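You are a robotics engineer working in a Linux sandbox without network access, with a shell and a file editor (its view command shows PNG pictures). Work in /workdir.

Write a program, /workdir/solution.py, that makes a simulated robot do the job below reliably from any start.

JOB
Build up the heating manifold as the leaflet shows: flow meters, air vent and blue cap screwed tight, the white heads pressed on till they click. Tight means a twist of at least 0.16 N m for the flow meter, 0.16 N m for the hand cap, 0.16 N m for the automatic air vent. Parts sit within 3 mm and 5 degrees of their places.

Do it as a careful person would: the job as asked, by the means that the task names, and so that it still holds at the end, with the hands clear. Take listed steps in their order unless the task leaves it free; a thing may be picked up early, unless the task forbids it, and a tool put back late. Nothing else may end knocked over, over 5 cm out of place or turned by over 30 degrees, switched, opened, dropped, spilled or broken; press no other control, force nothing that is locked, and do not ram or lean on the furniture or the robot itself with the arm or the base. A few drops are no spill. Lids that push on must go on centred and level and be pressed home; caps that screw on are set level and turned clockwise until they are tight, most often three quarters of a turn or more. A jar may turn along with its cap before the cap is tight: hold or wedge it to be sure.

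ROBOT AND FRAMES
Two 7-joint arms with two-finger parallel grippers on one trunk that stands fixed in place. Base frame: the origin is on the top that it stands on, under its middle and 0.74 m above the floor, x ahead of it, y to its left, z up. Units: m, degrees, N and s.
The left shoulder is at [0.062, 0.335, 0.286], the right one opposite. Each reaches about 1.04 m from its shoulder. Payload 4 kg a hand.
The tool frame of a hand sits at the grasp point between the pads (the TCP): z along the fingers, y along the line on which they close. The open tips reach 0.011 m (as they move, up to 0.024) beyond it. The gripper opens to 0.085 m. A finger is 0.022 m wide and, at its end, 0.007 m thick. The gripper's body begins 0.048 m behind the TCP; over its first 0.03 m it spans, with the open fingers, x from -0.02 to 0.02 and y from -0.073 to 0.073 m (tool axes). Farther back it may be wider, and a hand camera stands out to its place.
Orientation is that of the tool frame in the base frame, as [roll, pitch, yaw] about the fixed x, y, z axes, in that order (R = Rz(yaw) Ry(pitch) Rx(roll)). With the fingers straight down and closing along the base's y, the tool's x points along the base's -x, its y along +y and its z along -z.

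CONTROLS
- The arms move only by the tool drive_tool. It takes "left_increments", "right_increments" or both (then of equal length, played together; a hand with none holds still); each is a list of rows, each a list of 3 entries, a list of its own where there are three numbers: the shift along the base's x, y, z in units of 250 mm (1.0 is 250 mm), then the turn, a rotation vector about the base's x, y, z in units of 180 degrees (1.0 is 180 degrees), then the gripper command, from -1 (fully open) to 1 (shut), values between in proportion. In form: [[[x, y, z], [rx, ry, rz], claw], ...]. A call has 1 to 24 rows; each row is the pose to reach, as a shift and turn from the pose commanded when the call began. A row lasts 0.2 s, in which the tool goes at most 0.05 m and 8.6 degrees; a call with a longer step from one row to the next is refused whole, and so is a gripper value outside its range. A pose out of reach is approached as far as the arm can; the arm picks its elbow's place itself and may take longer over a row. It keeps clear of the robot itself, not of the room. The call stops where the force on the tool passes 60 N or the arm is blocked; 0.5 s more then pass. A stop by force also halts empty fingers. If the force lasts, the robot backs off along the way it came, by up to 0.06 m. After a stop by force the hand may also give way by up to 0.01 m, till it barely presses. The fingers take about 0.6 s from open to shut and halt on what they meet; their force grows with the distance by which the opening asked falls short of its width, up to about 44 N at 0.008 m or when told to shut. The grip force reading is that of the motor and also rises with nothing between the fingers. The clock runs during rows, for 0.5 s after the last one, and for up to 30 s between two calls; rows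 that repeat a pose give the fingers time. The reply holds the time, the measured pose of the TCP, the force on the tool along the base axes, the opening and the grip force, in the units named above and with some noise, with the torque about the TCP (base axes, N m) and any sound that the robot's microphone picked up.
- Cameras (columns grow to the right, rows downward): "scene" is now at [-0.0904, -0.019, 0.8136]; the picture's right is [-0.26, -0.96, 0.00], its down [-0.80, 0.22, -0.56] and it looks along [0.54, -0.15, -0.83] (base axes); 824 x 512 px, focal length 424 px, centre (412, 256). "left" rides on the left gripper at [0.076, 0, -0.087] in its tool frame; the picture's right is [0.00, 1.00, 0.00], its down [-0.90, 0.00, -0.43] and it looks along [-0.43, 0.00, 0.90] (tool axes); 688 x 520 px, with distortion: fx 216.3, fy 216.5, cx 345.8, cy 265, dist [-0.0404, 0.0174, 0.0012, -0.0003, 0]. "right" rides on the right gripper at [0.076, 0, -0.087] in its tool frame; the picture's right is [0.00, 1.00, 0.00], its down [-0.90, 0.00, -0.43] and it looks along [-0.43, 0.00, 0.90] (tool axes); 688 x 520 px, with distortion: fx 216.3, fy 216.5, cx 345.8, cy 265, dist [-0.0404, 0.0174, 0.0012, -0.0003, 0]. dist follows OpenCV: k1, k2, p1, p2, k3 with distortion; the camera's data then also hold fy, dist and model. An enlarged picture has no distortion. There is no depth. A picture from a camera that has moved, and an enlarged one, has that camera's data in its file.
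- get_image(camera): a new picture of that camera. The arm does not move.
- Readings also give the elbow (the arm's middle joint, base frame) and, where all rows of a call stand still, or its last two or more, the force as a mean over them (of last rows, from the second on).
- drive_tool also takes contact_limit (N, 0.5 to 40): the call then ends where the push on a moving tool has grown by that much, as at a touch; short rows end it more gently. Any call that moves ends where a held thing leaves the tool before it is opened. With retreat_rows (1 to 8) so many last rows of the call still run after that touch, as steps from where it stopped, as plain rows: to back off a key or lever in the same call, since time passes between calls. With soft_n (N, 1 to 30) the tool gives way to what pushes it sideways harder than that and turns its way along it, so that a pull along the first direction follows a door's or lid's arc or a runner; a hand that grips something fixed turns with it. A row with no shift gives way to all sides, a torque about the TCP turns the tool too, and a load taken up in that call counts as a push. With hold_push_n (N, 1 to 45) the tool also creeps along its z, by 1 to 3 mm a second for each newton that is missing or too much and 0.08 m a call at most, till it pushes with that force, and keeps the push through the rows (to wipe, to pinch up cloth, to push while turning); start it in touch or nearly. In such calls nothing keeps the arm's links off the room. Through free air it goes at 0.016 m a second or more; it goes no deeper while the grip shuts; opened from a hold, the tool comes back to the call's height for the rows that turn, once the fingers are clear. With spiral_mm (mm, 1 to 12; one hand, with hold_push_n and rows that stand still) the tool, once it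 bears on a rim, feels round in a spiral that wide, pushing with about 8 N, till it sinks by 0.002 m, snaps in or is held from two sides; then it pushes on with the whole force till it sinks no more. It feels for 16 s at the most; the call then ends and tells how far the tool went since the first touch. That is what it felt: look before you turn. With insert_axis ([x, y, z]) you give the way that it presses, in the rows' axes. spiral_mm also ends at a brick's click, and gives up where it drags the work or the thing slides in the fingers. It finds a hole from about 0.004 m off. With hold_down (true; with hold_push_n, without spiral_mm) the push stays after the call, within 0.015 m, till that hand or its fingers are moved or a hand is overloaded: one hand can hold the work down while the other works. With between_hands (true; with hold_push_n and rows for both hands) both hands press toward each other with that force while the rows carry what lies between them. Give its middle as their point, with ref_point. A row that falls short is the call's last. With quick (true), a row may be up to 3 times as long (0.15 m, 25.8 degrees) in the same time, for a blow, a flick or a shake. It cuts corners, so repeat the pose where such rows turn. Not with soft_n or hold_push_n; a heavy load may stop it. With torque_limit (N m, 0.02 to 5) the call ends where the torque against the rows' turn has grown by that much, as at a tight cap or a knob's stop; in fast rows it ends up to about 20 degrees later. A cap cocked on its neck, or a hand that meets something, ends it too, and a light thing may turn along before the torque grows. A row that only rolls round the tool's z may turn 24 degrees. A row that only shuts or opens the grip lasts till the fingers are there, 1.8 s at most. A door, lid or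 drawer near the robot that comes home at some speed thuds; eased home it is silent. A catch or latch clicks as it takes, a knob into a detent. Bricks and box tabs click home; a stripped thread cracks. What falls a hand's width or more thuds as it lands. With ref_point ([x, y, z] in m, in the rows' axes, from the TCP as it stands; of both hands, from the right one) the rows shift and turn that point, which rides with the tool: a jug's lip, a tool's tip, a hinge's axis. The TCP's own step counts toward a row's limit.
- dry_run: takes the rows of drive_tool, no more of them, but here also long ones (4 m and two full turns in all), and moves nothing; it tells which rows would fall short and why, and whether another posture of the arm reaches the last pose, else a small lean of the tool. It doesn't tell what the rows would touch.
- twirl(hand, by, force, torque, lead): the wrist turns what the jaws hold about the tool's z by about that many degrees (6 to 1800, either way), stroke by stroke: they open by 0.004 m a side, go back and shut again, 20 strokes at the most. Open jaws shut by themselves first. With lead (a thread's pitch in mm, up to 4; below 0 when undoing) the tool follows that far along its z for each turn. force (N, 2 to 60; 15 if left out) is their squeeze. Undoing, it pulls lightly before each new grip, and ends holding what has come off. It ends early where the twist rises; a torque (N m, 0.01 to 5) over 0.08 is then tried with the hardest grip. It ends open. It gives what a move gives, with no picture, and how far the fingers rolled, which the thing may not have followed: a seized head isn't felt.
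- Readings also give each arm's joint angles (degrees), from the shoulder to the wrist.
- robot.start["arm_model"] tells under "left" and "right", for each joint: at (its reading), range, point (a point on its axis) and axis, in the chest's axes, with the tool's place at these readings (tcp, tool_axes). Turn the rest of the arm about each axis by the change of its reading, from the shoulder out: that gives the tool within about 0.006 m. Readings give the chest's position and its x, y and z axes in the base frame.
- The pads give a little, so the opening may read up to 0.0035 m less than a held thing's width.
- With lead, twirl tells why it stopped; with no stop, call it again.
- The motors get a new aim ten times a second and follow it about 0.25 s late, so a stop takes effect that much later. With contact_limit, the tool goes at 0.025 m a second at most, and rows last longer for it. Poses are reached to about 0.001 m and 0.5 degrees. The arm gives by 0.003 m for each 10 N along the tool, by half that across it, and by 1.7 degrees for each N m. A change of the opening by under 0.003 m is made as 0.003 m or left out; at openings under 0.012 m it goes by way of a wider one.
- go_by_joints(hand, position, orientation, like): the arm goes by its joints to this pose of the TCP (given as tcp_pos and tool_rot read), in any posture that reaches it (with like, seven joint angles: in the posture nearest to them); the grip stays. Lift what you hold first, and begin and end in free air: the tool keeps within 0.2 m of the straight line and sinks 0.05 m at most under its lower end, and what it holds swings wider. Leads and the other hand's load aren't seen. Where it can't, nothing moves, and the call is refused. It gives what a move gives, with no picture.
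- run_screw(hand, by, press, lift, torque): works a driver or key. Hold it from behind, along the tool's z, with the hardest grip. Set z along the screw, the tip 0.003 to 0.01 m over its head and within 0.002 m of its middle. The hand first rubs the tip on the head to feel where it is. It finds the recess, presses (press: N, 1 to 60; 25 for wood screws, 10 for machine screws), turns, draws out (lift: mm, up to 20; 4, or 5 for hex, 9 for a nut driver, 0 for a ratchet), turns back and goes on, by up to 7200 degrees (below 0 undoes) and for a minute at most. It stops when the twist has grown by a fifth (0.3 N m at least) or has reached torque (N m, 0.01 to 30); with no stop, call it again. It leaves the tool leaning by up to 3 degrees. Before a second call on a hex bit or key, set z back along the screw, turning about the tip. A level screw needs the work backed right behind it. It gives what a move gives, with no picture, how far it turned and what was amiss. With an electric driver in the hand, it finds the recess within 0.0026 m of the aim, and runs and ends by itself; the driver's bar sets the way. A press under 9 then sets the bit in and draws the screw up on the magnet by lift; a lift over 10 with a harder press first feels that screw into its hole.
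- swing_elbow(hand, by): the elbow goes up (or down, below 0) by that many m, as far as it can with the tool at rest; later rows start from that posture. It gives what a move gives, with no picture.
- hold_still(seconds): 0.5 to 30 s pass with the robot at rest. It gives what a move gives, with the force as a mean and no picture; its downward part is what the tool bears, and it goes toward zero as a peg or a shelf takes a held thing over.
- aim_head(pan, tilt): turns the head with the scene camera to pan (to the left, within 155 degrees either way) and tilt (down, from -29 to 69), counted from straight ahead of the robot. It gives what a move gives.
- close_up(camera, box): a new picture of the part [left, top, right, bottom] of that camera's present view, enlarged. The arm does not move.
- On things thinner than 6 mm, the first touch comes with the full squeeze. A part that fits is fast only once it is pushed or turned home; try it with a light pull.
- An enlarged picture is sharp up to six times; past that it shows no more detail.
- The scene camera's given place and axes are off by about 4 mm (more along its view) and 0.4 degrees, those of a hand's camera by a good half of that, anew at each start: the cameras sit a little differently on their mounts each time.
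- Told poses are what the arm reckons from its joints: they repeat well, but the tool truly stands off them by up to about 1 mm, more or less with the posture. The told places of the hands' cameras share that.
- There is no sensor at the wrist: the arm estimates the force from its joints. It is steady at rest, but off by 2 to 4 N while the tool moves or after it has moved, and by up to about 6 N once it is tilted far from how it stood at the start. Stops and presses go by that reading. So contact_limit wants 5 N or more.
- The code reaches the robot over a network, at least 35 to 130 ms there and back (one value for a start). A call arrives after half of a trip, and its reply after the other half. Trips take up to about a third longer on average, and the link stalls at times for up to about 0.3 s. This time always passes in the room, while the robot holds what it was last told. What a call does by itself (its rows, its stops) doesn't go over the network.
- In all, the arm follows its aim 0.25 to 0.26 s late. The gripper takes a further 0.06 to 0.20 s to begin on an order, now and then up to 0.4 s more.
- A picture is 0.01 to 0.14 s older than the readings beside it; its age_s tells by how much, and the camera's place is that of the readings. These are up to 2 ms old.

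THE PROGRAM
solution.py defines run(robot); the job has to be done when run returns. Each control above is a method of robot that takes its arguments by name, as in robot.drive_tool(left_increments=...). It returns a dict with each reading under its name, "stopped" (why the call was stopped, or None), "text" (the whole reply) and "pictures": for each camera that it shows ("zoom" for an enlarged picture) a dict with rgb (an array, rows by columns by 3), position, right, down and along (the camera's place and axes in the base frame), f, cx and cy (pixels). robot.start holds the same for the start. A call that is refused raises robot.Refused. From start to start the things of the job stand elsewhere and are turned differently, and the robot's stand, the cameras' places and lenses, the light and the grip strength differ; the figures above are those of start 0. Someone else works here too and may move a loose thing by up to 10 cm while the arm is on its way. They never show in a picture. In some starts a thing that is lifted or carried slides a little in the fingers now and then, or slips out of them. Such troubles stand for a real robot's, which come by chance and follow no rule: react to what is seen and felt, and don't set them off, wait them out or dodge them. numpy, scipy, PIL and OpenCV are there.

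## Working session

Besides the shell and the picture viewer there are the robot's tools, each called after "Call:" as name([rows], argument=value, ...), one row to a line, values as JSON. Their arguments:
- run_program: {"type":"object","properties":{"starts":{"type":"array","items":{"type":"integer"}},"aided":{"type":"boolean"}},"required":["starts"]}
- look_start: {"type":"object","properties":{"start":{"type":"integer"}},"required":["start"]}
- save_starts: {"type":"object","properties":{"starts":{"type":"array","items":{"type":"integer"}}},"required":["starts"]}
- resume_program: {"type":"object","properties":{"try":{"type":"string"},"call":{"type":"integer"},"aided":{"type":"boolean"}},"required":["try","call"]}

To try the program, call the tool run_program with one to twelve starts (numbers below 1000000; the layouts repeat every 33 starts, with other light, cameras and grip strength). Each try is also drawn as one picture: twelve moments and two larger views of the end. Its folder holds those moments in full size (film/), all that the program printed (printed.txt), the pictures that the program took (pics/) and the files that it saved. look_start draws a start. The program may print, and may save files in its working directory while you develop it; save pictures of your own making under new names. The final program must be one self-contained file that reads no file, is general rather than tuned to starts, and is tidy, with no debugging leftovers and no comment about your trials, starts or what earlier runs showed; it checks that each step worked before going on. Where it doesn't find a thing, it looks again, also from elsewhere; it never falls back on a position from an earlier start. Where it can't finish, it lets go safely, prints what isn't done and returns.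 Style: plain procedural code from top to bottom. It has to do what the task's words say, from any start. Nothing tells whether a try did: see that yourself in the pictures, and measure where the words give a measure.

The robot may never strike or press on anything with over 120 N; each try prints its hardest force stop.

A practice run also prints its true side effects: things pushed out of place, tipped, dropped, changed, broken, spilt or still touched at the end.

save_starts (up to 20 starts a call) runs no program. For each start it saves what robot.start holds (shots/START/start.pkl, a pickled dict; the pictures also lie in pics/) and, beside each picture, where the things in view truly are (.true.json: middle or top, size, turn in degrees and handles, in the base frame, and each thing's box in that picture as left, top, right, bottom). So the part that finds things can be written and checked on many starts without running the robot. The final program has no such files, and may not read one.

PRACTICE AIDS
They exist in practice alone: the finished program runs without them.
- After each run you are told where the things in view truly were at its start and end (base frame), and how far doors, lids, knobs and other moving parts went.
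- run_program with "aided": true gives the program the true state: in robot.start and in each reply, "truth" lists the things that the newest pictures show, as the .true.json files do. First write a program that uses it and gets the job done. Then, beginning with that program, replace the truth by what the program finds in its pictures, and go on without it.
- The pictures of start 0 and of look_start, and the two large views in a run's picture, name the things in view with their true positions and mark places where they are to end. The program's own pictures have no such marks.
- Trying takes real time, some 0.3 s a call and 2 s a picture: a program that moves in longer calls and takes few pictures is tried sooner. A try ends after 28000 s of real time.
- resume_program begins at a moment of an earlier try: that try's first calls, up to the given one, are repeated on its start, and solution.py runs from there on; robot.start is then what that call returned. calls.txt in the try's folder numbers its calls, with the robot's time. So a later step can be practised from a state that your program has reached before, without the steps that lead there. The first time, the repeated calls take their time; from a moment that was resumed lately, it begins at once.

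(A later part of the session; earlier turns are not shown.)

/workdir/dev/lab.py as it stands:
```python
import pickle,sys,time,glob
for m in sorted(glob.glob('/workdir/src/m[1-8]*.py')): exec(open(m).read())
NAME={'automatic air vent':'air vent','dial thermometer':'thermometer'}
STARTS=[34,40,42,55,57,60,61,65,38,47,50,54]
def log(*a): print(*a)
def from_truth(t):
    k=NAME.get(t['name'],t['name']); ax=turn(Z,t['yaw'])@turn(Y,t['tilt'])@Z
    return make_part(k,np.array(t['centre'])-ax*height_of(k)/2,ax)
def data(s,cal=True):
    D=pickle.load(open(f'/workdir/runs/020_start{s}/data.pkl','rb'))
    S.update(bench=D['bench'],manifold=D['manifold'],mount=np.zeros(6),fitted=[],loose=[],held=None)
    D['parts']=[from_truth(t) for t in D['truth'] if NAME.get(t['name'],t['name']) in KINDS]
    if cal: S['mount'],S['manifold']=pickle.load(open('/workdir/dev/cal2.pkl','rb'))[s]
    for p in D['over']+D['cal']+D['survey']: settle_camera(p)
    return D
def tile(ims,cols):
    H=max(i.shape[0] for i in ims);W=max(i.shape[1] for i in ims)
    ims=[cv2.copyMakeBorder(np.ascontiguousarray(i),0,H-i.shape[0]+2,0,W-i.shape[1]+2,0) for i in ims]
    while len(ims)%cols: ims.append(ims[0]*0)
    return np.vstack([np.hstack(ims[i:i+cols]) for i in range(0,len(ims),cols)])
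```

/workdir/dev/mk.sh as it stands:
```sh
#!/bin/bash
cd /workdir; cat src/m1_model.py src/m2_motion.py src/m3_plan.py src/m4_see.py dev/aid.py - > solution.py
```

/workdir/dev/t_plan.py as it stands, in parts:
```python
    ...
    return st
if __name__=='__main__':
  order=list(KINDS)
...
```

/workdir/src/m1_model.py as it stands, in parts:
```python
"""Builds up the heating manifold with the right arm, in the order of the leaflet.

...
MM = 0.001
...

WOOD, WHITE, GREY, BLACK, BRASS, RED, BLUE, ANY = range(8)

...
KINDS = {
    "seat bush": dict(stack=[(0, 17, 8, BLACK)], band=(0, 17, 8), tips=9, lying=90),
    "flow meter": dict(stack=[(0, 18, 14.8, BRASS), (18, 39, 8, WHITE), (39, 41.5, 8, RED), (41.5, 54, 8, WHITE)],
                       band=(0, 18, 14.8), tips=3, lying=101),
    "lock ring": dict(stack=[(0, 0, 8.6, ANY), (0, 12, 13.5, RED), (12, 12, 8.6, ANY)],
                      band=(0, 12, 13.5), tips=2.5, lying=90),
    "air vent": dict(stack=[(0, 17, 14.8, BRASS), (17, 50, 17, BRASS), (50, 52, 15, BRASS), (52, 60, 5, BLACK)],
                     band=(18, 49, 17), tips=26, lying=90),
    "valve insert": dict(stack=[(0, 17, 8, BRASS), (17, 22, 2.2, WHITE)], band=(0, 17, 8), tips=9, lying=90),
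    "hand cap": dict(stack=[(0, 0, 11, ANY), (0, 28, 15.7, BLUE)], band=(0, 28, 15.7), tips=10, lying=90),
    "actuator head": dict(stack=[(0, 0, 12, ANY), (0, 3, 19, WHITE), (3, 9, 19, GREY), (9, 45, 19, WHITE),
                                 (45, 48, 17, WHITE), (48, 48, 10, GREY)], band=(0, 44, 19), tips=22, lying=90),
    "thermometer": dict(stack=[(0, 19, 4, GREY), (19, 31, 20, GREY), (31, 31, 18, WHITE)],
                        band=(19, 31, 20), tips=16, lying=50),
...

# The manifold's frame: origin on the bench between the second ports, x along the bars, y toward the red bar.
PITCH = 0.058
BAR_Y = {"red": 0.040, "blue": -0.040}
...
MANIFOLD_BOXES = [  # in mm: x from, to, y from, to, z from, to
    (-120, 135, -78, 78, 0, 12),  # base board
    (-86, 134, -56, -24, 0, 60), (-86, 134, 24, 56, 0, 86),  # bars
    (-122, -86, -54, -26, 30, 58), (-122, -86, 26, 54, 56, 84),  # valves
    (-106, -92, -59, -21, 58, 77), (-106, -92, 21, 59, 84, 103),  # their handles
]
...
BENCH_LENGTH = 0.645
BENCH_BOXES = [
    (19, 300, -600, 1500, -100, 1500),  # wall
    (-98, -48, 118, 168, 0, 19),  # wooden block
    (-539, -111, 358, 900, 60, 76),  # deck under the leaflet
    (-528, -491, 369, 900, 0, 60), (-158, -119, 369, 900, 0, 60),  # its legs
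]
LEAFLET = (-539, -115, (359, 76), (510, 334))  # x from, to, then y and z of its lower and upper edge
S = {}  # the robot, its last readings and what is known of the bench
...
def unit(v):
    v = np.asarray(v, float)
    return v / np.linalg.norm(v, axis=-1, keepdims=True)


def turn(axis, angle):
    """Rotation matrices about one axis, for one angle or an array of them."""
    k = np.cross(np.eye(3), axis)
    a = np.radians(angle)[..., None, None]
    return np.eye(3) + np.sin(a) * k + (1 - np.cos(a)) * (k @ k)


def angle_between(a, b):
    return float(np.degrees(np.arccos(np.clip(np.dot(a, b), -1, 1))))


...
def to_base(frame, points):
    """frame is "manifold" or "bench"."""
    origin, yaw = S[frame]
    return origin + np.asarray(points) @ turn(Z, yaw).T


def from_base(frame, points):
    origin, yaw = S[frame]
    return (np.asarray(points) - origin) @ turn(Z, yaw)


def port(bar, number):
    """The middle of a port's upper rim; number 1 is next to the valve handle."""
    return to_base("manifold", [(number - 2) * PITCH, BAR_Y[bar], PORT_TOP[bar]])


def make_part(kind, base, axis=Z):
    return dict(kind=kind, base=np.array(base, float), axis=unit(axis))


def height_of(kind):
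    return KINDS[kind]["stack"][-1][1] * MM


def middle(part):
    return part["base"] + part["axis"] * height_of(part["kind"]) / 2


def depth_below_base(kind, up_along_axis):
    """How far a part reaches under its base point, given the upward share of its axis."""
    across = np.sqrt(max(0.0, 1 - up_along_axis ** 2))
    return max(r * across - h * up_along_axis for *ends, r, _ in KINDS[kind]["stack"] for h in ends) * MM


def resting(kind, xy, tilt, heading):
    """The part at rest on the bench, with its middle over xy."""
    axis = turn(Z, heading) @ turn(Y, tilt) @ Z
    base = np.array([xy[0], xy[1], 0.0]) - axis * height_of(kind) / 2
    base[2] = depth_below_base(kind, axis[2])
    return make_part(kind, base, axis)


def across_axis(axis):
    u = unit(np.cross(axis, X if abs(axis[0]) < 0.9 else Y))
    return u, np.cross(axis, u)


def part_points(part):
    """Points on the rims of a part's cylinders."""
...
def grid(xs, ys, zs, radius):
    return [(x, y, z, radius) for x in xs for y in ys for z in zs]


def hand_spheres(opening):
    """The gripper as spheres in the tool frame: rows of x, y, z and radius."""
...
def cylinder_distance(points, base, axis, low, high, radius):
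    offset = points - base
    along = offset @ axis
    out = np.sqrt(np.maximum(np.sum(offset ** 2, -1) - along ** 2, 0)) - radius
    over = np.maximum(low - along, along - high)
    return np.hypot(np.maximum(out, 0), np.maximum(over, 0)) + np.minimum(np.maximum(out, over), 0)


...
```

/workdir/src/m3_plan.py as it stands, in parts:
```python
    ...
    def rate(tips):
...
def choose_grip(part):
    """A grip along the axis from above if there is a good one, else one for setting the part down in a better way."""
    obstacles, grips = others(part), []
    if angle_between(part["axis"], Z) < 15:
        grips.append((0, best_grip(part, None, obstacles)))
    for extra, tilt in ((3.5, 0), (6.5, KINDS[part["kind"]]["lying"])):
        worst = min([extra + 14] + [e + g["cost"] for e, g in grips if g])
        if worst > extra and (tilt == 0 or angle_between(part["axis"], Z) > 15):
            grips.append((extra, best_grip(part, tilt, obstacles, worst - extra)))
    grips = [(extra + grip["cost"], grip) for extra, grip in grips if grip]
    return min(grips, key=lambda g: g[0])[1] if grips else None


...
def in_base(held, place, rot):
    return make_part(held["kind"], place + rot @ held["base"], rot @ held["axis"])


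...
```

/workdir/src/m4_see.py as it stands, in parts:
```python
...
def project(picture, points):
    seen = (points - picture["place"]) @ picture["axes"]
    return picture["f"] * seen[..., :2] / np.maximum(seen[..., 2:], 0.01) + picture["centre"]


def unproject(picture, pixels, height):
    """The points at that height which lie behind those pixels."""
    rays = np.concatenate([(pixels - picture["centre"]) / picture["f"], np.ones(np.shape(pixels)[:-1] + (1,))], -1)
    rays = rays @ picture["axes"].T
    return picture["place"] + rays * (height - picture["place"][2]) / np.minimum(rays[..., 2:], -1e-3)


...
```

```bash
cd /workdir; python3 - <<'E'
s=open('src/m1_model.py').read()
a=s.index('WOOD, WHITE, GREY'); b=s.index("# The manifold's frame")
s=s[:a]+'''WOOD, WHITE, GREY, BLACK, BRASS, RED, BLUE, HOLLOW = range(8)

# Per kind, in mm: its stack of cylinders (from, to, radius, colour), the band that the pads may hold,
# the height of the finger tips in a grip from above, and the tilts at which it can rest on the bench.
KINDS = {
    "seat bush": dict(stack=[(0, 17, 8, BLACK)], band=(0, 17, 8), tips=9, rests=(0, 90)),
    "flow meter": dict(stack=[(0, 18, 14.8, BRASS), (18, 39, 8, WHITE), (39, 41.5, 8, RED), (41.5, 54, 8, WHITE)],
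                       band=(0, 18, 14.8), tips=3, rests=(0, 101, 180)),
    "lock ring": dict(stack=[(0, 12, 13.5, RED)], hole=8.6, band=(0, 12, 13.5), tips=2.5, rests=(0, 90)),
    "air vent": dict(stack=[(0, 17, 14.8, BRASS), (17, 50, 17, BRASS), (50, 52, 15, BRASS), (52, 60, 5, BLACK)],
                     band=(18, 49, 17), tips=26, rests=(0, 90)),
    "valve insert": dict(stack=[(0, 17, 8, BRASS), (17, 22, 2.2, WHITE)], band=(0, 17, 8), tips=9, rests=(0, 90, 139)),
    "hand cap": dict(stack=[(0, 0, 11, HOLLOW), (0, 28, 15.7, BLUE)], band=(0, 28, 15.7), tips=10, rests=(0, 90, 180)),
    "actuator head": dict(stack=[(0, 0, 12, HOLLOW), (0, 3, 19, WHITE), (3, 9, 19, GREY), (9, 45, 19, WHITE),
                                 (45, 48, 17, WHITE), (48, 48, 10, GREY)], band=(0, 44, 19), tips=22, rests=(0, 90, 180)),
    "thermometer": dict(stack=[(0, 19, 4, GREY), (19, 31, 20, GREY), (31, 31, 18, WHITE)],
                        band=(19, 31, 20), tips=16, rests=(0, 50, 90, 180)),
}

'''+s[b:]
s=s.replace('''def resting(kind, xy, tilt, heading):
    """The part at rest on the bench, with its middle over xy."""
    axis = turn(Z, heading) @ turn(Y, tilt) @ Z
    base = np.array([xy[0], xy[1], 0.0]) - axis * height_of(kind) / 2
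    base[2] = depth_below_base(kind, axis[2])
    return make_part(kind, base, axis)


def across_axis(axis):
    u = unit(np.cross(axis, X if abs(axis[0]) < 0.9 else Y))
    return u, np.cross(axis, u)
''','''def floor_height(xy):
    """The top that a part rests on there: the bench, the manifold's board or the block."""
    for frame, (x0, x1, y0, y1, _, top) in (("manifold", MANIFOLD_BOXES[0]), ("bench", BENCH_BOXES[1])):
        x, y, _ = from_base(frame, [xy[0], xy[1], 0]) / MM
        if x0 < x < x1 and y0 < y < y1:
            return top * MM
    return 0.0


def resting(kind, xy, tilt, heading, floor=0.0):
    """The part at rest, with its middle over xy."""
    t, h = np.radians([tilt, heading])
    axis = np.array([np.sin(t) * np.cos(h), np.sin(t) * np.sin(h), np.cos(t)])
    base = np.array([xy[0], xy[1], 0.0]) - axis * height_of(kind) / 2
    base[2] = floor + depth_below_base(kind, axis[2])
    return make_part(kind, base, axis)


def across_axis(axis):
    """Two directions at right angles to the axis and to each other; the first is level."""
    x, y, z = axis
    level = np.hypot(x, y)
    u, v = (-y / level, x / level) if level > 1e-6 else (0.0, 1.0)
    return np.array([[u, v, 0], [-z * v, z * u, x * v - y * u]])
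''')
s=s.replace('''    k = np.cross(np.eye(3), axis)
''','''    k = np.array([[0, -axis[2], axis[1]], [axis[2], 0, -axis[0]], [-axis[1], axis[0], 0]])
''')
s=s.replace("(-98, -48, 118, 168, 0, 19)","(-98, -48, 118, 168, 0, 18)")
open('src/m1_model.py','w').write(s)
s=open('src/m3_plan.py').read()
s=s.replace('KINDS[part["kind"]]["lying"]','KINDS[part["kind"]]["rests"][1]')
open('src/m3_plan.py','w').write(s)
E
cat > src/m5_parts.py <<'E'


# ---------------------------------------------------------------- colours

# Lightness, redness and yellowness (differences of log RGB) relative to the bench's wood, and their spreads.
SHADES = [
    (WOOD, (0.0, 0.0, 0.0), (0.2, 0.025, 0.025)),
    (WOOD, (-0.45, 0.05, 0.01), (0.28, 0.06, 0.04)),
    (WHITE, (0.22, -0.13, -0.11), (0.22, 0.035, 0.03)),
    (GREY, (-0.25, -0.10, -0.09), (0.2, 0.04, 0.035)),
    (BLACK, (-1.0, -0.08, -0.11), (0.22, 0.05, 0.05)),
    (BRASS, (-0.4, 0.11, 0.48), (0.35, 0.09, 0.11)),
    (BRASS, (0.1, 0.0, 0.25), (0.35, 0.06, 0.09)),
    (RED, (-0.65, 0.75, -0.03), (0.3, 0.2, 0.06)),
    (BLUE, (-0.5, -0.5, -0.62), (0.35, 0.13, 0.13)),
]
# How well a colour that is seen (columns) agrees with the one that is expected (rows).
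# The last column weighs how much lighter the pixel is than its surroundings.
AGREEMENT = np.array([
    [0, 0, 0, 0, 0, 0, 0, 0],
    [-0.6, 1, 0.8, -0.3, -0.6, -0.3, -1, 0.8],
    [-0.5, 0.8, 1, 0.3, -0.6, -0.6, -1, -1.5],
    [-0.8, -1, 0, 1, -0.8, -0.8, -0.8, 0],
    [-0.7, 0, -0.2, -0.2, 1, -0.6, -1, 0],
    [-0.6, -0.3, -0.3, -0.3, -0.6, 1, -1, 0],
    [-0.8, -0.6, -0.4, -0.2, -1, -1, 1, 0],
    [0.3, 0.6, 0.8, 0.8, -0.6, -0.6, 0.8, -2.5],
], np.float32)


def shades_of(picture):
    red, green, blue = cv2.split(np.log(cv2.GaussianBlur(picture["rgb"].astype(np.float32), (0, 0), 0.8) + 10))
    return cv2.merge([(red + green + blue) / 3, red - green, green - blue])


def read_colours(picture, wood):
    """Adds to the picture how likely each colour is at each pixel. wood marks pixels that are mostly bare wood."""
    shades = shades_of(picture)
    samples = shades[wood][::7]
    samples = samples[np.abs(samples[:, 1:] - S.get("wood", np.median(samples, 0))[1:]).max(1) < 0.06]
    S.setdefault("wood", np.median(samples, 0) if len(samples) else None)
    shades -= np.median(samples, 0) if len(samples) > 300 else S["wood"]
    chances = np.zeros((HOLLOW,) + wood.shape, np.float32)
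    for colour, mean, spread in SHADES:
        square = sum(((shades[..., i] - mean[i]) / spread[i]) ** 2 for i in range(3))
        chances[colour] += 1 / (float(np.prod(spread)) * (1 + square / 7) ** 5)
    picture["chances"], picture["lightness"] = chances / chances.sum(0), shades[..., 0]
    return picture


# ---------------------------------------------------------------- drawing what is expected

CIRCLE = np.array([(np.cos(t), np.sin(t)) for t in np.radians(np.arange(0, 360, 15))])


def outline(pixels):
    return cv2.convexHull(np.round(np.clip(pixels, -30000, 30000) * 16).astype(np.int32))


def fill(canvas, pixels, value):
    cv2.fillConvexPoly(canvas, outline(pixels), value, shift=4)


def fill_hull(canvas, picture, points, value):
    points = points[(points - picture["place"]) @ picture["axes"][:, 2] > 0.02]
    if len(points):
        fill(canvas, project(picture, points), value)


def draw_part(canvas, picture, part):
    """Paints the colours that a part should show in that picture."""
    stack = KINDS[part["kind"]]["stack"]
    sizes = np.array(stack)[:, :3] * MM
    circle = CIRCLE @ across_axis(part["axis"])
    centres = part["base"] + sizes[:, :2, None, None] * part["axis"]
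    pixels = project(picture, centres + sizes[:, 2, None, None, None] * circle)
    eye = (picture["place"] - part["base"]) @ part["axis"]
    below = [i for i in range(len(stack)) if sizes[i, 1] <= eye]
    above = [i for i in range(len(stack)) if sizes[i, 0] >= eye]
    level = [i for i in range(len(stack)) if sizes[i, 0] < eye < sizes[i, 1]]
    for i in below + above[::-1] + level:
        fill(canvas, pixels[i].reshape(-1, 2), stack[i][3])
    if "hole" in KINDS[part["kind"]]:
        ends = project(picture, centres[0] + KINDS[part["kind"]]["hole"] * MM * circle).astype(np.float32)
        area, through = cv2.intersectConvexConvex(cv2.convexHull(ends[0]), cv2.convexHull(ends[1]))
        if area > 1:
            fill(canvas, through, WOOD)


def box_points(frame, box, margin=0):
    x0, x1, y0, y1, z0, z1 = np.array(box) + margin * np.array([-1, 1, -1, 1, 0, 1])
    return to_base(frame, np.array(grid(np.linspace(x0, x1, 7), np.linspace(y0, y1, 7), [z0, z1], 0))[:, :3] * MM)


def hand_mask(picture):
    """Marks the pixels that the fingers hide."""
    canvas = np.zeros(picture["rgb"].shape[:2], np.uint8)
    spheres, (place, rot) = hand_spheres(picture["opening"]), picture["tool"]
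    for side in (1, -1):
        own = spheres[(spheres[:, 1] * side >= 0) & (spheres[:, 3] < 0.01)]
        for piece in (own[own[:, 2] > -0.035], own[own[:, 3] > 0]):
            points = piece[:, None, :3] + (piece[:, None, 3:] + 0.0015) * np.array([X, -X, Y, -Y, Z, -Z])
            fill_hull(canvas, picture, place + points.reshape(-1, 3) @ rot.T, 1)
    return canvas > 0


def bench_mask(picture):
    """Marks the pixels that show the open bench, where loose parts can be told from the rest."""
    canvas = np.zeros(picture["rgb"].shape[:2], np.uint8)
    fill_hull(canvas, picture, box_points("bench", (-BENCH_LENGTH / MM, 0, 0, 480, 0, 0), -2), 1)
    near, far, foot, top = LEAFLET
    leaflet = np.array([(x, *edge) for x in (near, far) for edge in np.linspace(foot, top, 7)]) * MM
    hole = np.reshape(BENCH_BOXES[1], (3, 2)).mean(1)[:2]
    shapes = [box_points("bench", box, 2) for box in BENCH_BOXES[2:] + [(*np.repeat(hole, 2) + [-5, 5, -5, 5], 16, 16)]]
    shapes += [box_points("manifold", box, 3) for box in MANIFOLD_BOXES[1:]] + [to_base("bench", leaflet)]
    collar = 0.016 * CIRCLE @ [X, Y]
    shapes += [np.vstack([port(bar, n) + collar, port(bar, n) + collar - 0.022 * Z]) for bar in BAR_Y for n in (1, 2, 3, 4)]
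    for part in S["fitted"] + ([in_base(S["held"], *picture["tool"])] if S["held"] else []):
        shapes.append(middle(part) + 1.15 * (part_points(part) - middle(part)))
    for points in shapes:
        fill_hull(canvas, picture, points, 0)
    return (canvas > 0) & ~hand_mask(picture)


def cut_out(picture, shown, centre, radius):
    """The piece of a picture around a point, ready for scoring; None if hardly anything is shown there."""
    depth = (centre - picture["place"]) @ picture["axes"][:, 2]
    if depth < 0.04:
        return None
    scale = picture["f"] / depth * MM
    aside = np.linalg.norm(centre - picture["place"]) / depth
    pixel, half = project(picture, centre), radius / MM * scale * aside
    (left, top), (right, bottom) = np.clip([pixel - half, pixel + half], 0, shown.shape[::-1]).astype(int)
    shown = shown[top:bottom, left:right]
    if shown.sum() < 60 * scale ** 2:
        return None
    lightness = picture["lightness"][top:bottom, left:right]
    lighter = np.clip(lightness - cv2.GaussianBlur(lightness, (0, 0), 4 * scale), -0.3, 0.3)
    seen = np.concatenate([picture["chances"][:, top:bottom, left:right], lighter[None]]) * shown
    return dict(place=picture["place"], axes=picture["axes"], f=picture["f"], centre=picture["centre"] - (left, top),
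                shown=shown, scale=scale, rewards=np.tensordot(AGREEMENT, seen, 1) / scale ** 2,
                index=np.arange(shown.size).reshape(shown.shape))


def drawn(view, parts):
    canvas = np.zeros(view["shown"].shape, np.uint8)
    for part in parts:
        draw_part(canvas, view, part)
    return canvas


def score(views, *parts):
    """The area in mm2 that agrees with those parts, less the area that does not."""
    return sum(float(view["rewards"].take(drawn(view, parts) * np.intp(view["index"].size) + view["index"]).sum()) for view in views)


def shown_area(view, part):
    """The area in mm2 on which the view shows the part, and the share of the whole part that this is."""
    area = np.sum((drawn(view, [part]) > 0) & view["shown"])
    whole = cv2.contourArea(outline(project(view, part_points(part)))) / 256
    return area / view["scale"] ** 2, area / whole / (0.7 if "hole" in KINDS[part["kind"]] else 1)


def climb(rate, start, steps, finest=0.125):
    """Hill climbing along each entry in turn, with shrinking steps. Returns the best entries and their rate."""
    best, top, size = np.array(start, float), rate(np.array(start, float)), 1.0
    while size >= finest:
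        before = top
        for step in np.diag(steps)[np.array(steps) != 0] * size:
            for tried in (best + step, best - step):
                value = rate(tried)
                if value > top:
                    best, top = tried, value
                    break
        size /= 2 if top == before else 1
    return best, top


# ---------------------------------------------------------------- finding the loose parts

BLOB_KINDS = {(BLACK,): ["seat bush"], (BRASS,): ["flow meter", "air vent", "valve insert"], (RED,): ["lock ring"],
              (BLUE,): ["hand cap"], (WHITE, GREY): ["actuator head", "thermometer"]}


def blobs(picture, colours, shown, height, least):
    """The middles, at that height, of the patches of those colours that cover at least so many mm2."""
    mask = ((picture["chances"][list(colours)].sum(0) > 0.5) & shown).astype(np.uint8)
    _, _, stats, middles = cv2.connectedComponentsWithStats(cv2.morphologyEx(mask, cv2.MORPH_OPEN, np.ones((2, 2))))
    points = unproject(picture, middles[1:], height)
    scale = picture["f"] / ((points - picture["place"]) @ picture["axes"][:, 2]) * MM
    return points[stats[1:, cv2.CC_STAT_AREA] > least * scale ** 2]


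def guesses_at(picture, seed, kinds):
    """For each of the kinds and each way of resting, the part that fits the picture best near the seed."""
    view = cut_out(picture, picture["bench"], seed, 0.062)
    if view is None:
        return []
    shrink = min(1.0, 0.9 / view["scale"])
    reach = int(24 * view["scale"] * shrink)
    rewards = [cv2.resize(r, None, fx=shrink, fy=shrink, interpolation=cv2.INTER_AREA) / shrink ** 2 for r in view["rewards"]]
    small = dict(view, f=view["f"] * shrink, centre=(view["centre"] + 0.5) * shrink - 0.5, shown=rewards[0])
    rewards = [np.pad(r, reach) for r in rewards]
    guesses = []
    for kind in kinds:
        for tilt in KINDS[kind]["rests"]:
            found = []
            for heading in np.arange(0, 360, 15.0) if tilt % 180 else [0.0]:
                part = resting(kind, seed, tilt, heading, floor_height(seed))
                canvas = drawn(small, [part])
                table = sum((cv2.matchTemplate(rewards[c], np.float32(canvas == c), cv2.TM_CCORR) for c in np.unique(canvas)[1:]),
                            np.zeros((2 * reach + 1,) * 2, np.float32))
                _, value, _, peak = cv2.minMaxLoc(table)
                place = unproject(small, project(small, middle(part)) + peak - reach, middle(part)[2])
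                found.append(dict(kind=kind, tilt=tilt, pose=np.r_[place[:2], heading], score=value))
            guesses.append(max(found, key=lambda g: g["score"]))
            opposite = [g for g in found if abs((g["pose"][2] - guesses[-1]["pose"][2]) % 360 - 180) < 20]
            guesses += [max(opposite, key=lambda g: g["score"])] if opposite else []
    best = max(g["score"] for g in guesses)
    return [g for g in guesses if g["score"] > max(0.75 * best, 40)]


def fit_guess(pictures, guess):
    """The part of that guess, fitted to the pictures, with its score and the share of it that agrees."""
    kind, tilt, floor = guess["kind"], guess["tilt"], floor_height(guess["pose"])

    def posed(pose):
        return resting(kind, pose, tilt, pose[2], floor)

    views = [cut_out(picture, picture["bench"], middle(posed(guess["pose"])), 0.042) for picture in pictures]
    views = [view for view in views if view is not None]
    shares = [shown_area(view, posed(guess["pose"]))[1] for view in views]
    if max(shares, default=0) < 0.55:
        return None
    pose, value = climb(lambda pose: score(views, posed(pose)), guess["pose"], [0.0016, 0.0016, 6 if tilt % 180 else 0], 0.06)
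    area = sum(shown_area(view, posed(pose))[0] for view in views)
    return dict(posed(pose), score=value, quality=value / max(area, 1))


def overlap(a, b):
    """Whether two parts would have to reach well into each other."""
    if np.linalg.norm(middle(a) - middle(b)) > 0.06:
        return False
    for one, other in ((a, b), (b, a)):
        core = middle(one) + 0.7 * (np.vstack([part_points(one), middle(one)]) - middle(one))
        if any(cylinder_distance(core, other["base"], other["axis"], low * MM, high * MM, radius * MM).min() < 0
               for low, high, radius, _ in KINDS[other["kind"]]["stack"]):
            return True
    return False


def is_shown(picture, part):
    view = cut_out(picture, picture["bench"], middle(part), 0.042)
    return view is not None and shown_area(view, part)[1] > 0.7


def renew_parts(pictures):
    """Finds the loose parts in the pictures; they replace those that were known where the pictures show the bench."""
    guesses = []
    for picture in pictures:
        picture["bench"] = bench_mask(picture)
        read_colours(picture, picture["bench"])
        for colours, kinds in BLOB_KINDS.items():
            for seed in blobs(picture, colours, picture["bench"], 0.015, 250 if WHITE in colours else 60):
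                guesses += guesses_at(picture, seed, kinds)
    distinct = []
    for g in sorted(guesses, key=lambda g: -g["score"]):
        if not any((g["kind"], g["tilt"]) == (d["kind"], d["tilt"]) and np.linalg.norm(g["pose"][:2] - d["pose"][:2]) < 0.006
                   and abs((g["pose"][2] - d["pose"][2] + 180) % 360 - 180) < 35 for d in distinct):
            distinct.append(g)
    found = [part for part in (fit_guess(pictures, g) for g in distinct) if part and part["quality"] > 0.3]
    parts = [part for part in S["loose"] if not any(is_shown(picture, part) for picture in pictures)]
    for part in sorted(found, key=lambda p: -p["score"]):
        if not any(overlap(part, other) for other in parts):
            parts.append(part)
    S["loose"] = parts
E
cat > dev/t_survey.py <<'E'
exec(open('/workdir/dev/lab.py').read())
PAL=np.array([(0,0,0),(255,255,255),(120,120,120),(60,0,90),(255,200,0),(255,0,0),(0,90,255),(0,255,0)],np.uint8)
def overlay(p,parts):
    im=p['rgb'].copy()
    if 'bench' in p: im[~p['bench']]//=2
    for q in parts:
        c=np.zeros(im.shape[:2],np.uint8); draw_part(c,p,q)
        e=(cv2.dilate(c,np.ones((2,2)))!=cv2.erode(c,np.ones((2,2)))); im[e]=(0,255,0)
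        u=project(p,middle(q)); cv2.putText(im,'%s %.2f'%(q['kind'].split()[-1][:5],q.get('quality',0)),(int(u[0])+15,int(u[1])-15),0,0.5,(255,255,0),1)
    return im
if __name__=='__main__':
  for s in [int(a) for a in sys.argv[1:]] or STARTS:
    D=data(s); S.pop('wood',None); t0=time.time(); renew_parts(D['survey']); t=time.time()-t0
    out=[]; errs=[]; used=set()
    for q in D['parts']:
        c=[p for p in S['loose'] if np.linalg.norm(middle(p)-middle(q))<0.012]
        if not c: out.append('MISS '+q['kind']); continue
        p=c[0]; used.add(id(p))
        if p['kind']!=q['kind'] or abs(angle_between(p['axis'],Z)-angle_between(q['axis'],Z))>10: out.append('WRONG %s>%s %.0f'%(q['kind'],p['kind'],angle_between(p['axis'],Z)))
        errs.append((middle(p)-middle(q))[:2]*1e3)
    errs=np.array(errs)
    out+=['+%s %.0f q%.2f'%(p['kind'][-5:],angle_between(p['axis'],Z),p['quality']) for p in S['loose'] if id(p) not in used]
    print(s,'%.1fs'%t,'err',errs.mean(0).round(1),errs.std(0).round(1),np.abs(errs).max().round(1),'minq %.2f'%min(p['quality'] for p in S['loose'] if id(p) in used),out,flush=True)
    cv2.imwrite('/workdir/pics/sv%d.png'%s,cv2.resize(tile([overlay(p,S['loose']) for p in D['survey']],3),None,fx=0.8,fy=0.8,interpolation=cv2.INTER_AREA)[...,::-1])
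E
python3 dev/t_survey.py
```

```text
Traceback (most recent call last):
  File "/workdir/dev/t_survey.py", line 13, in <module>
    D=data(s); S.pop('wood',None); t0=time.time(); renew_parts(D['survey']); t=time.time()-t0
                                                   ~~~~~~~~~~~^^^^^^^^^^^^^
  File "<string>", line 265, in renew_parts
  File "<string>", line 211, in guesses_at
  File "<string>", line 211, in <genexpr>
cv2.error: OpenCV(4.12.0) /io/opencv/modules/imgproc/src/templmatch.cpp:1168: error: (-215:Assertion failed) (depth == CV_8U || depth == CV_32F) && type == _templ.type() && _img.dims() <= 2 in function 'matchTemplate'
```

```bash
cd /workdir; sed -i 's|scale = picture\["f"\] / depth \* MM$|scale = float(picture["f"] / depth * MM)|' src/m5_parts.py; python3 dev/t_survey.py
```

```text
34 17.5s err [-0.5  0.3] [0.7 1.2] 3.9 minq 0.45 ['WRONG seat bush>seat bush 90', '+ vent 90 q0.90', '+d cap 0 q0.78', '+meter 180 q0.51', '+meter 90 q0.65', '+meter 180 q0.54', '+meter 180 q0.39', '+meter 90 q0.44', '+ bush 90 q0.82', '+meter 50 q0.31', '+ bush 90 q0.40']
40 12.6s err [0.1 0.1] [0.5 0.5] 0.9 minq 0.45 ['+d cap 0 q0.81', '+ vent 90 q0.87', '+meter 90 q0.46', '+ bush 90 q0.37']
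42 12.4s err [0.1 0.7] [0.5 0.7] 2.2 minq 0.39 ['+ vent 90 q0.87', '+d cap 0 q0.85']
55 11.0s err [-0.6 -1.4] [0.5 0.5] 2.6 minq 0.43 ['+ vent 90 q0.90', '+d cap 0 q0.88']
57 12.2s err [-0.7 -0.5] [0.7 0.5] 1.8 minq 0.38 ['MISS seat bush', '+d cap 0 q0.84', '+ vent 90 q0.91']
60 11.5s err [-0.3 -0.3] [0.4 0.4] 1.1 minq 0.31 ['+ vent 90 q0.89', '+d cap 0 q0.83']
61 11.4s err [-0.3  0.6] [0.4 0.4] 1.4 minq 0.48 ['+d cap 0 q0.85', '+ vent 90 q0.93']
65 14.2s err [-0.8 -0.6] [0.6 0.4] 1.8 minq 0.34 ['+ vent 90 q0.89', '+d cap 0 q0.91', '+meter 180 q0.33', '+meter 90 q0.35', '+meter 90 q0.35', '+ bush 90 q0.58']
38 13.8s err [-0.6  2.2] [0.4 0.4] 3.0 minq 0.50 ['+ vent 90 q0.93', '+d cap 0 q0.85']
47 13.5s err [0.3 1.2] [0.6 0.5] 2.5 minq 0.68 ['MISS seat bush', 'WRONG valve insert>valve insert 139', 'MISS seat bush', '+d cap 0 q0.85', '+ vent 90 q0.89', '+ bush 90 q0.34', '+ bush 90 q0.35']
50 15.2s err [-0.6 -1. ] [0.5 0.6] 2.0 minq 0.57 ['MISS seat bush', 'MISS seat bush', '+ vent 90 q0.88', '+d cap 0 q0.82', '+ bush 90 q0.86', '+ bush 90 q0.84', '+ bush 90 q0.77', '+ bush 90 q0.78', '+ bush 90 q0.49', '+ bush 90 q0.94', '+ bush 90 q0.37']
54 13.8s err [-0.1 -0.1] [1.  0.7] 2.8 minq 0.32 ['+d cap 0 q0.80', '+ vent 90 q0.97', '+meter 180 q0.35', '+ bush 90 q0.41', '+ bush 90 q0.45']
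```

View /workdir/pics/sv50.png

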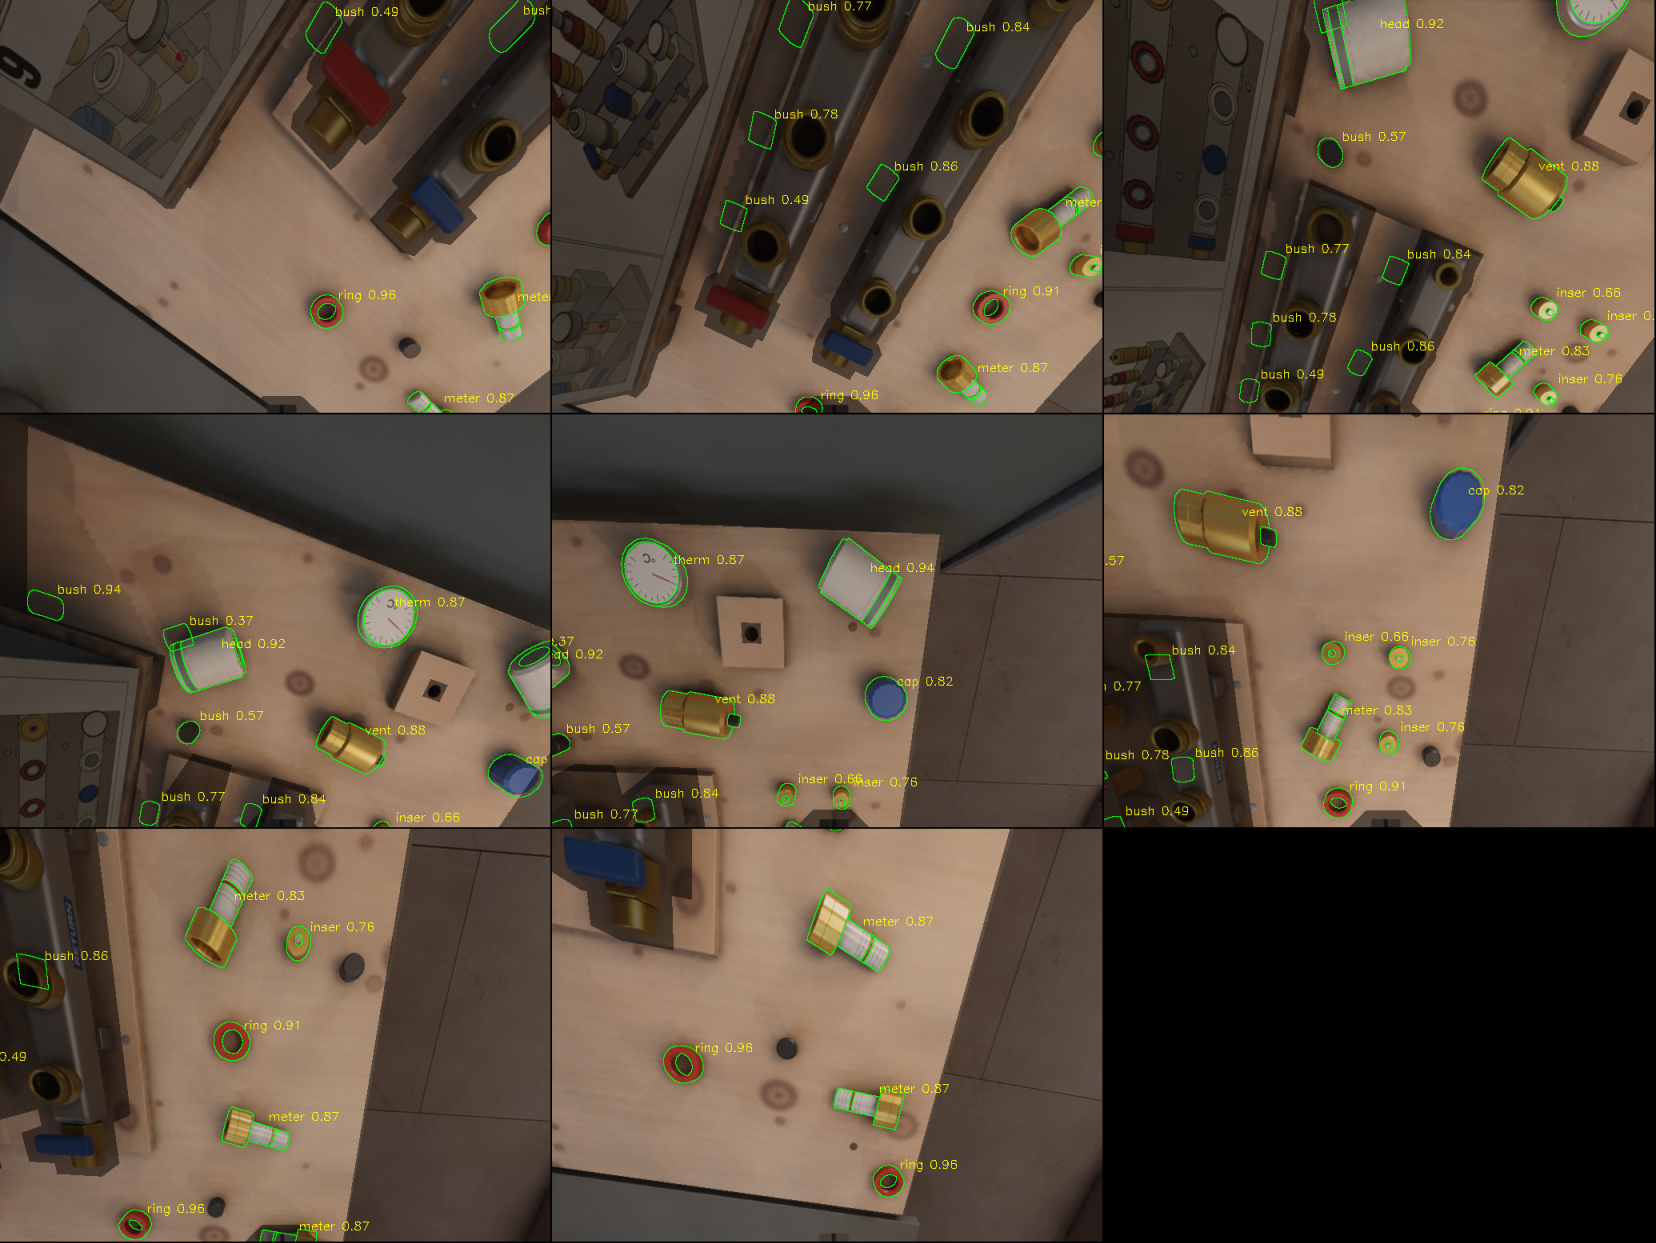

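View /workdir/pics/sv34.png

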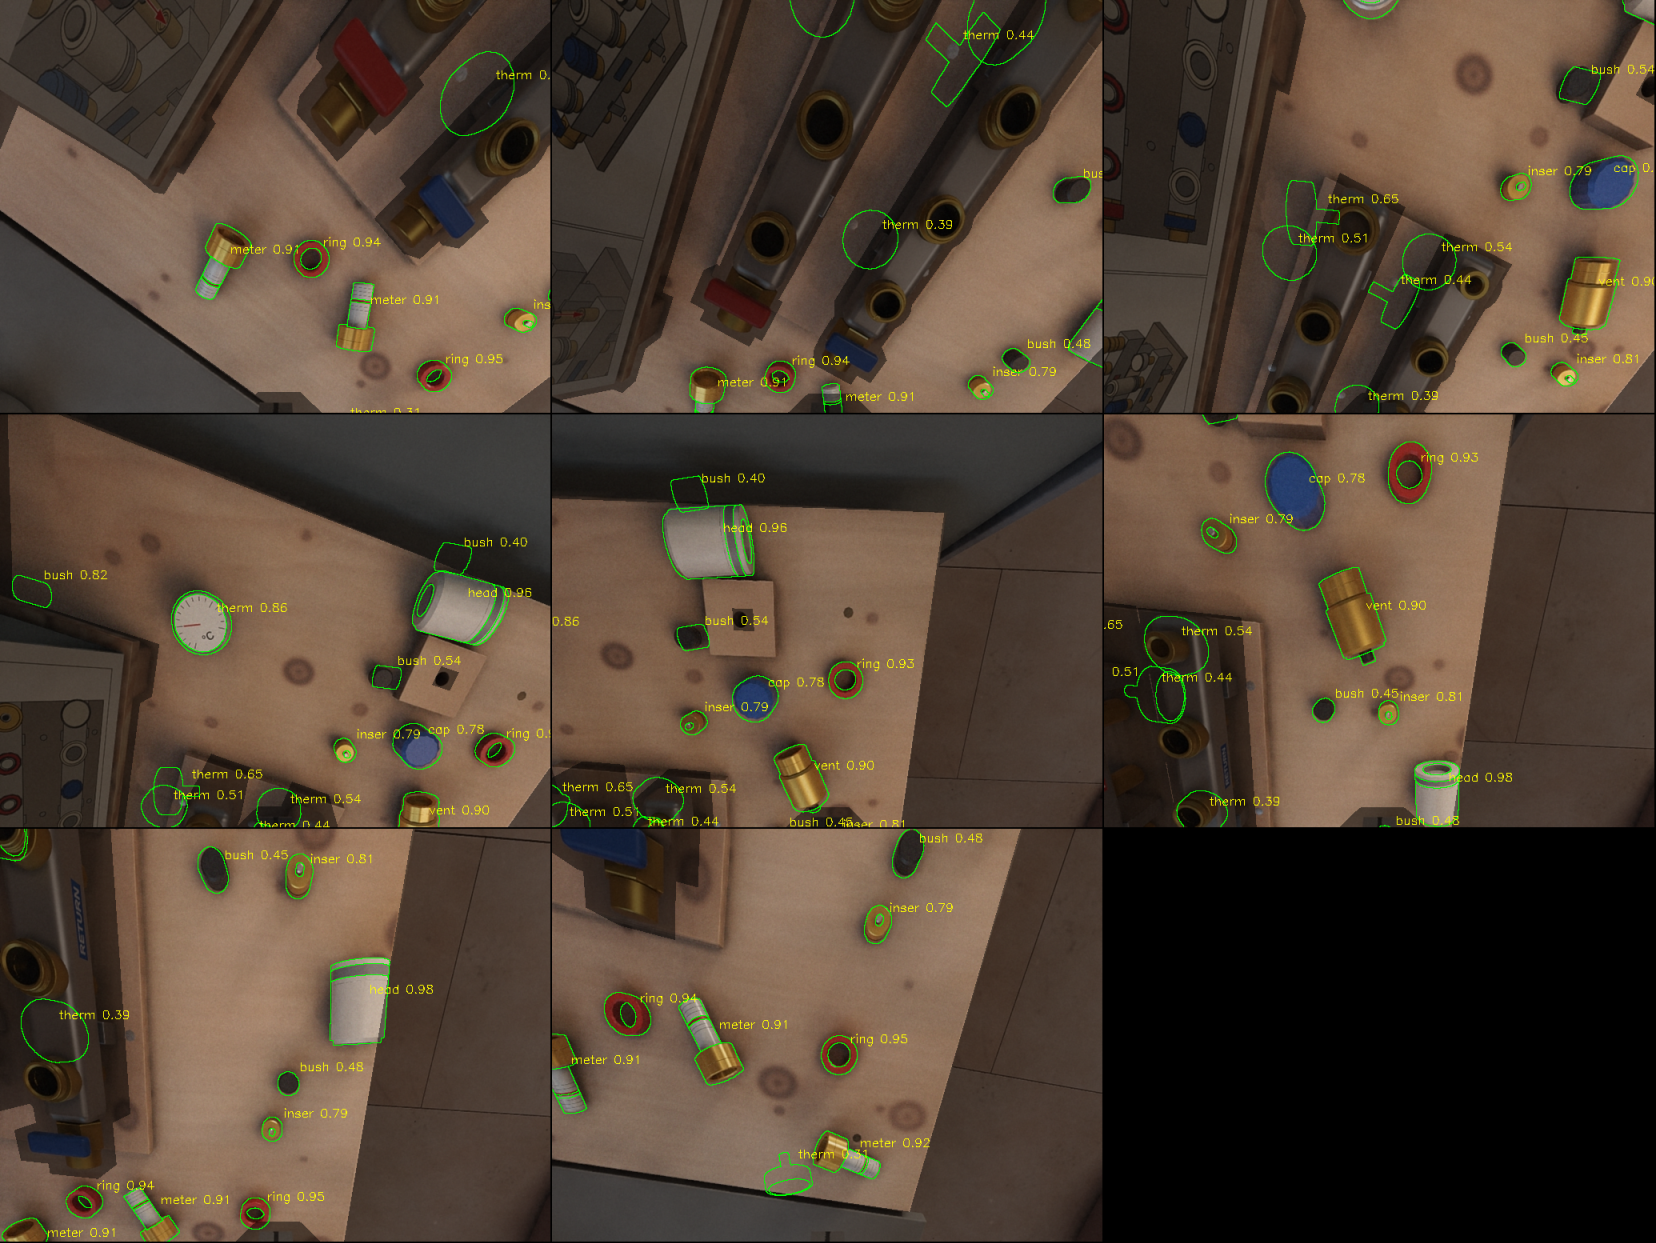

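```bash
cd /workdir; python3 - <<'E'
exec(open('/workdir/dev/lab.py').read())
ims=[]
for s,i in [(50,2),(34,2),(47,1)]:
    D=data(s); p=D['survey'][i]; F=shades_of(p); m=bench_mask(p); w=np.median(F[m],0); F-=w; print(w, p['rgb'].reshape(-1,3).min(0), np.percentile(p['rgb'].reshape(-1,3),1,axis=0))
    ims+=[p['rgb']]+[cv2.applyColorMap(np.clip(128+v*128,0,255).astype(np.uint8),cv2.COLORMAP_JET)[...,::-1] for v in ((F[...,0]+0.5)/1.0,(F[...,1]+F[...,2])/2/0.2)]
cv2.imwrite('/workdir/pics/m.png',cv2.resize(tile(ims,3),None,fx=0.75,fy=0.75,interpolation=cv2.INTER_AREA)[...,::-1])
E
```

```text
[4.7859483  0.20928144 0.20440435] [7 6 0] [32. 24. 18.]
[4.724041   0.23977137 0.22306108] [5 3 0] [31. 25. 17.]
[4.854275   0.13539982 0.10865116] [8 3 0] [16. 14. 10.]
```

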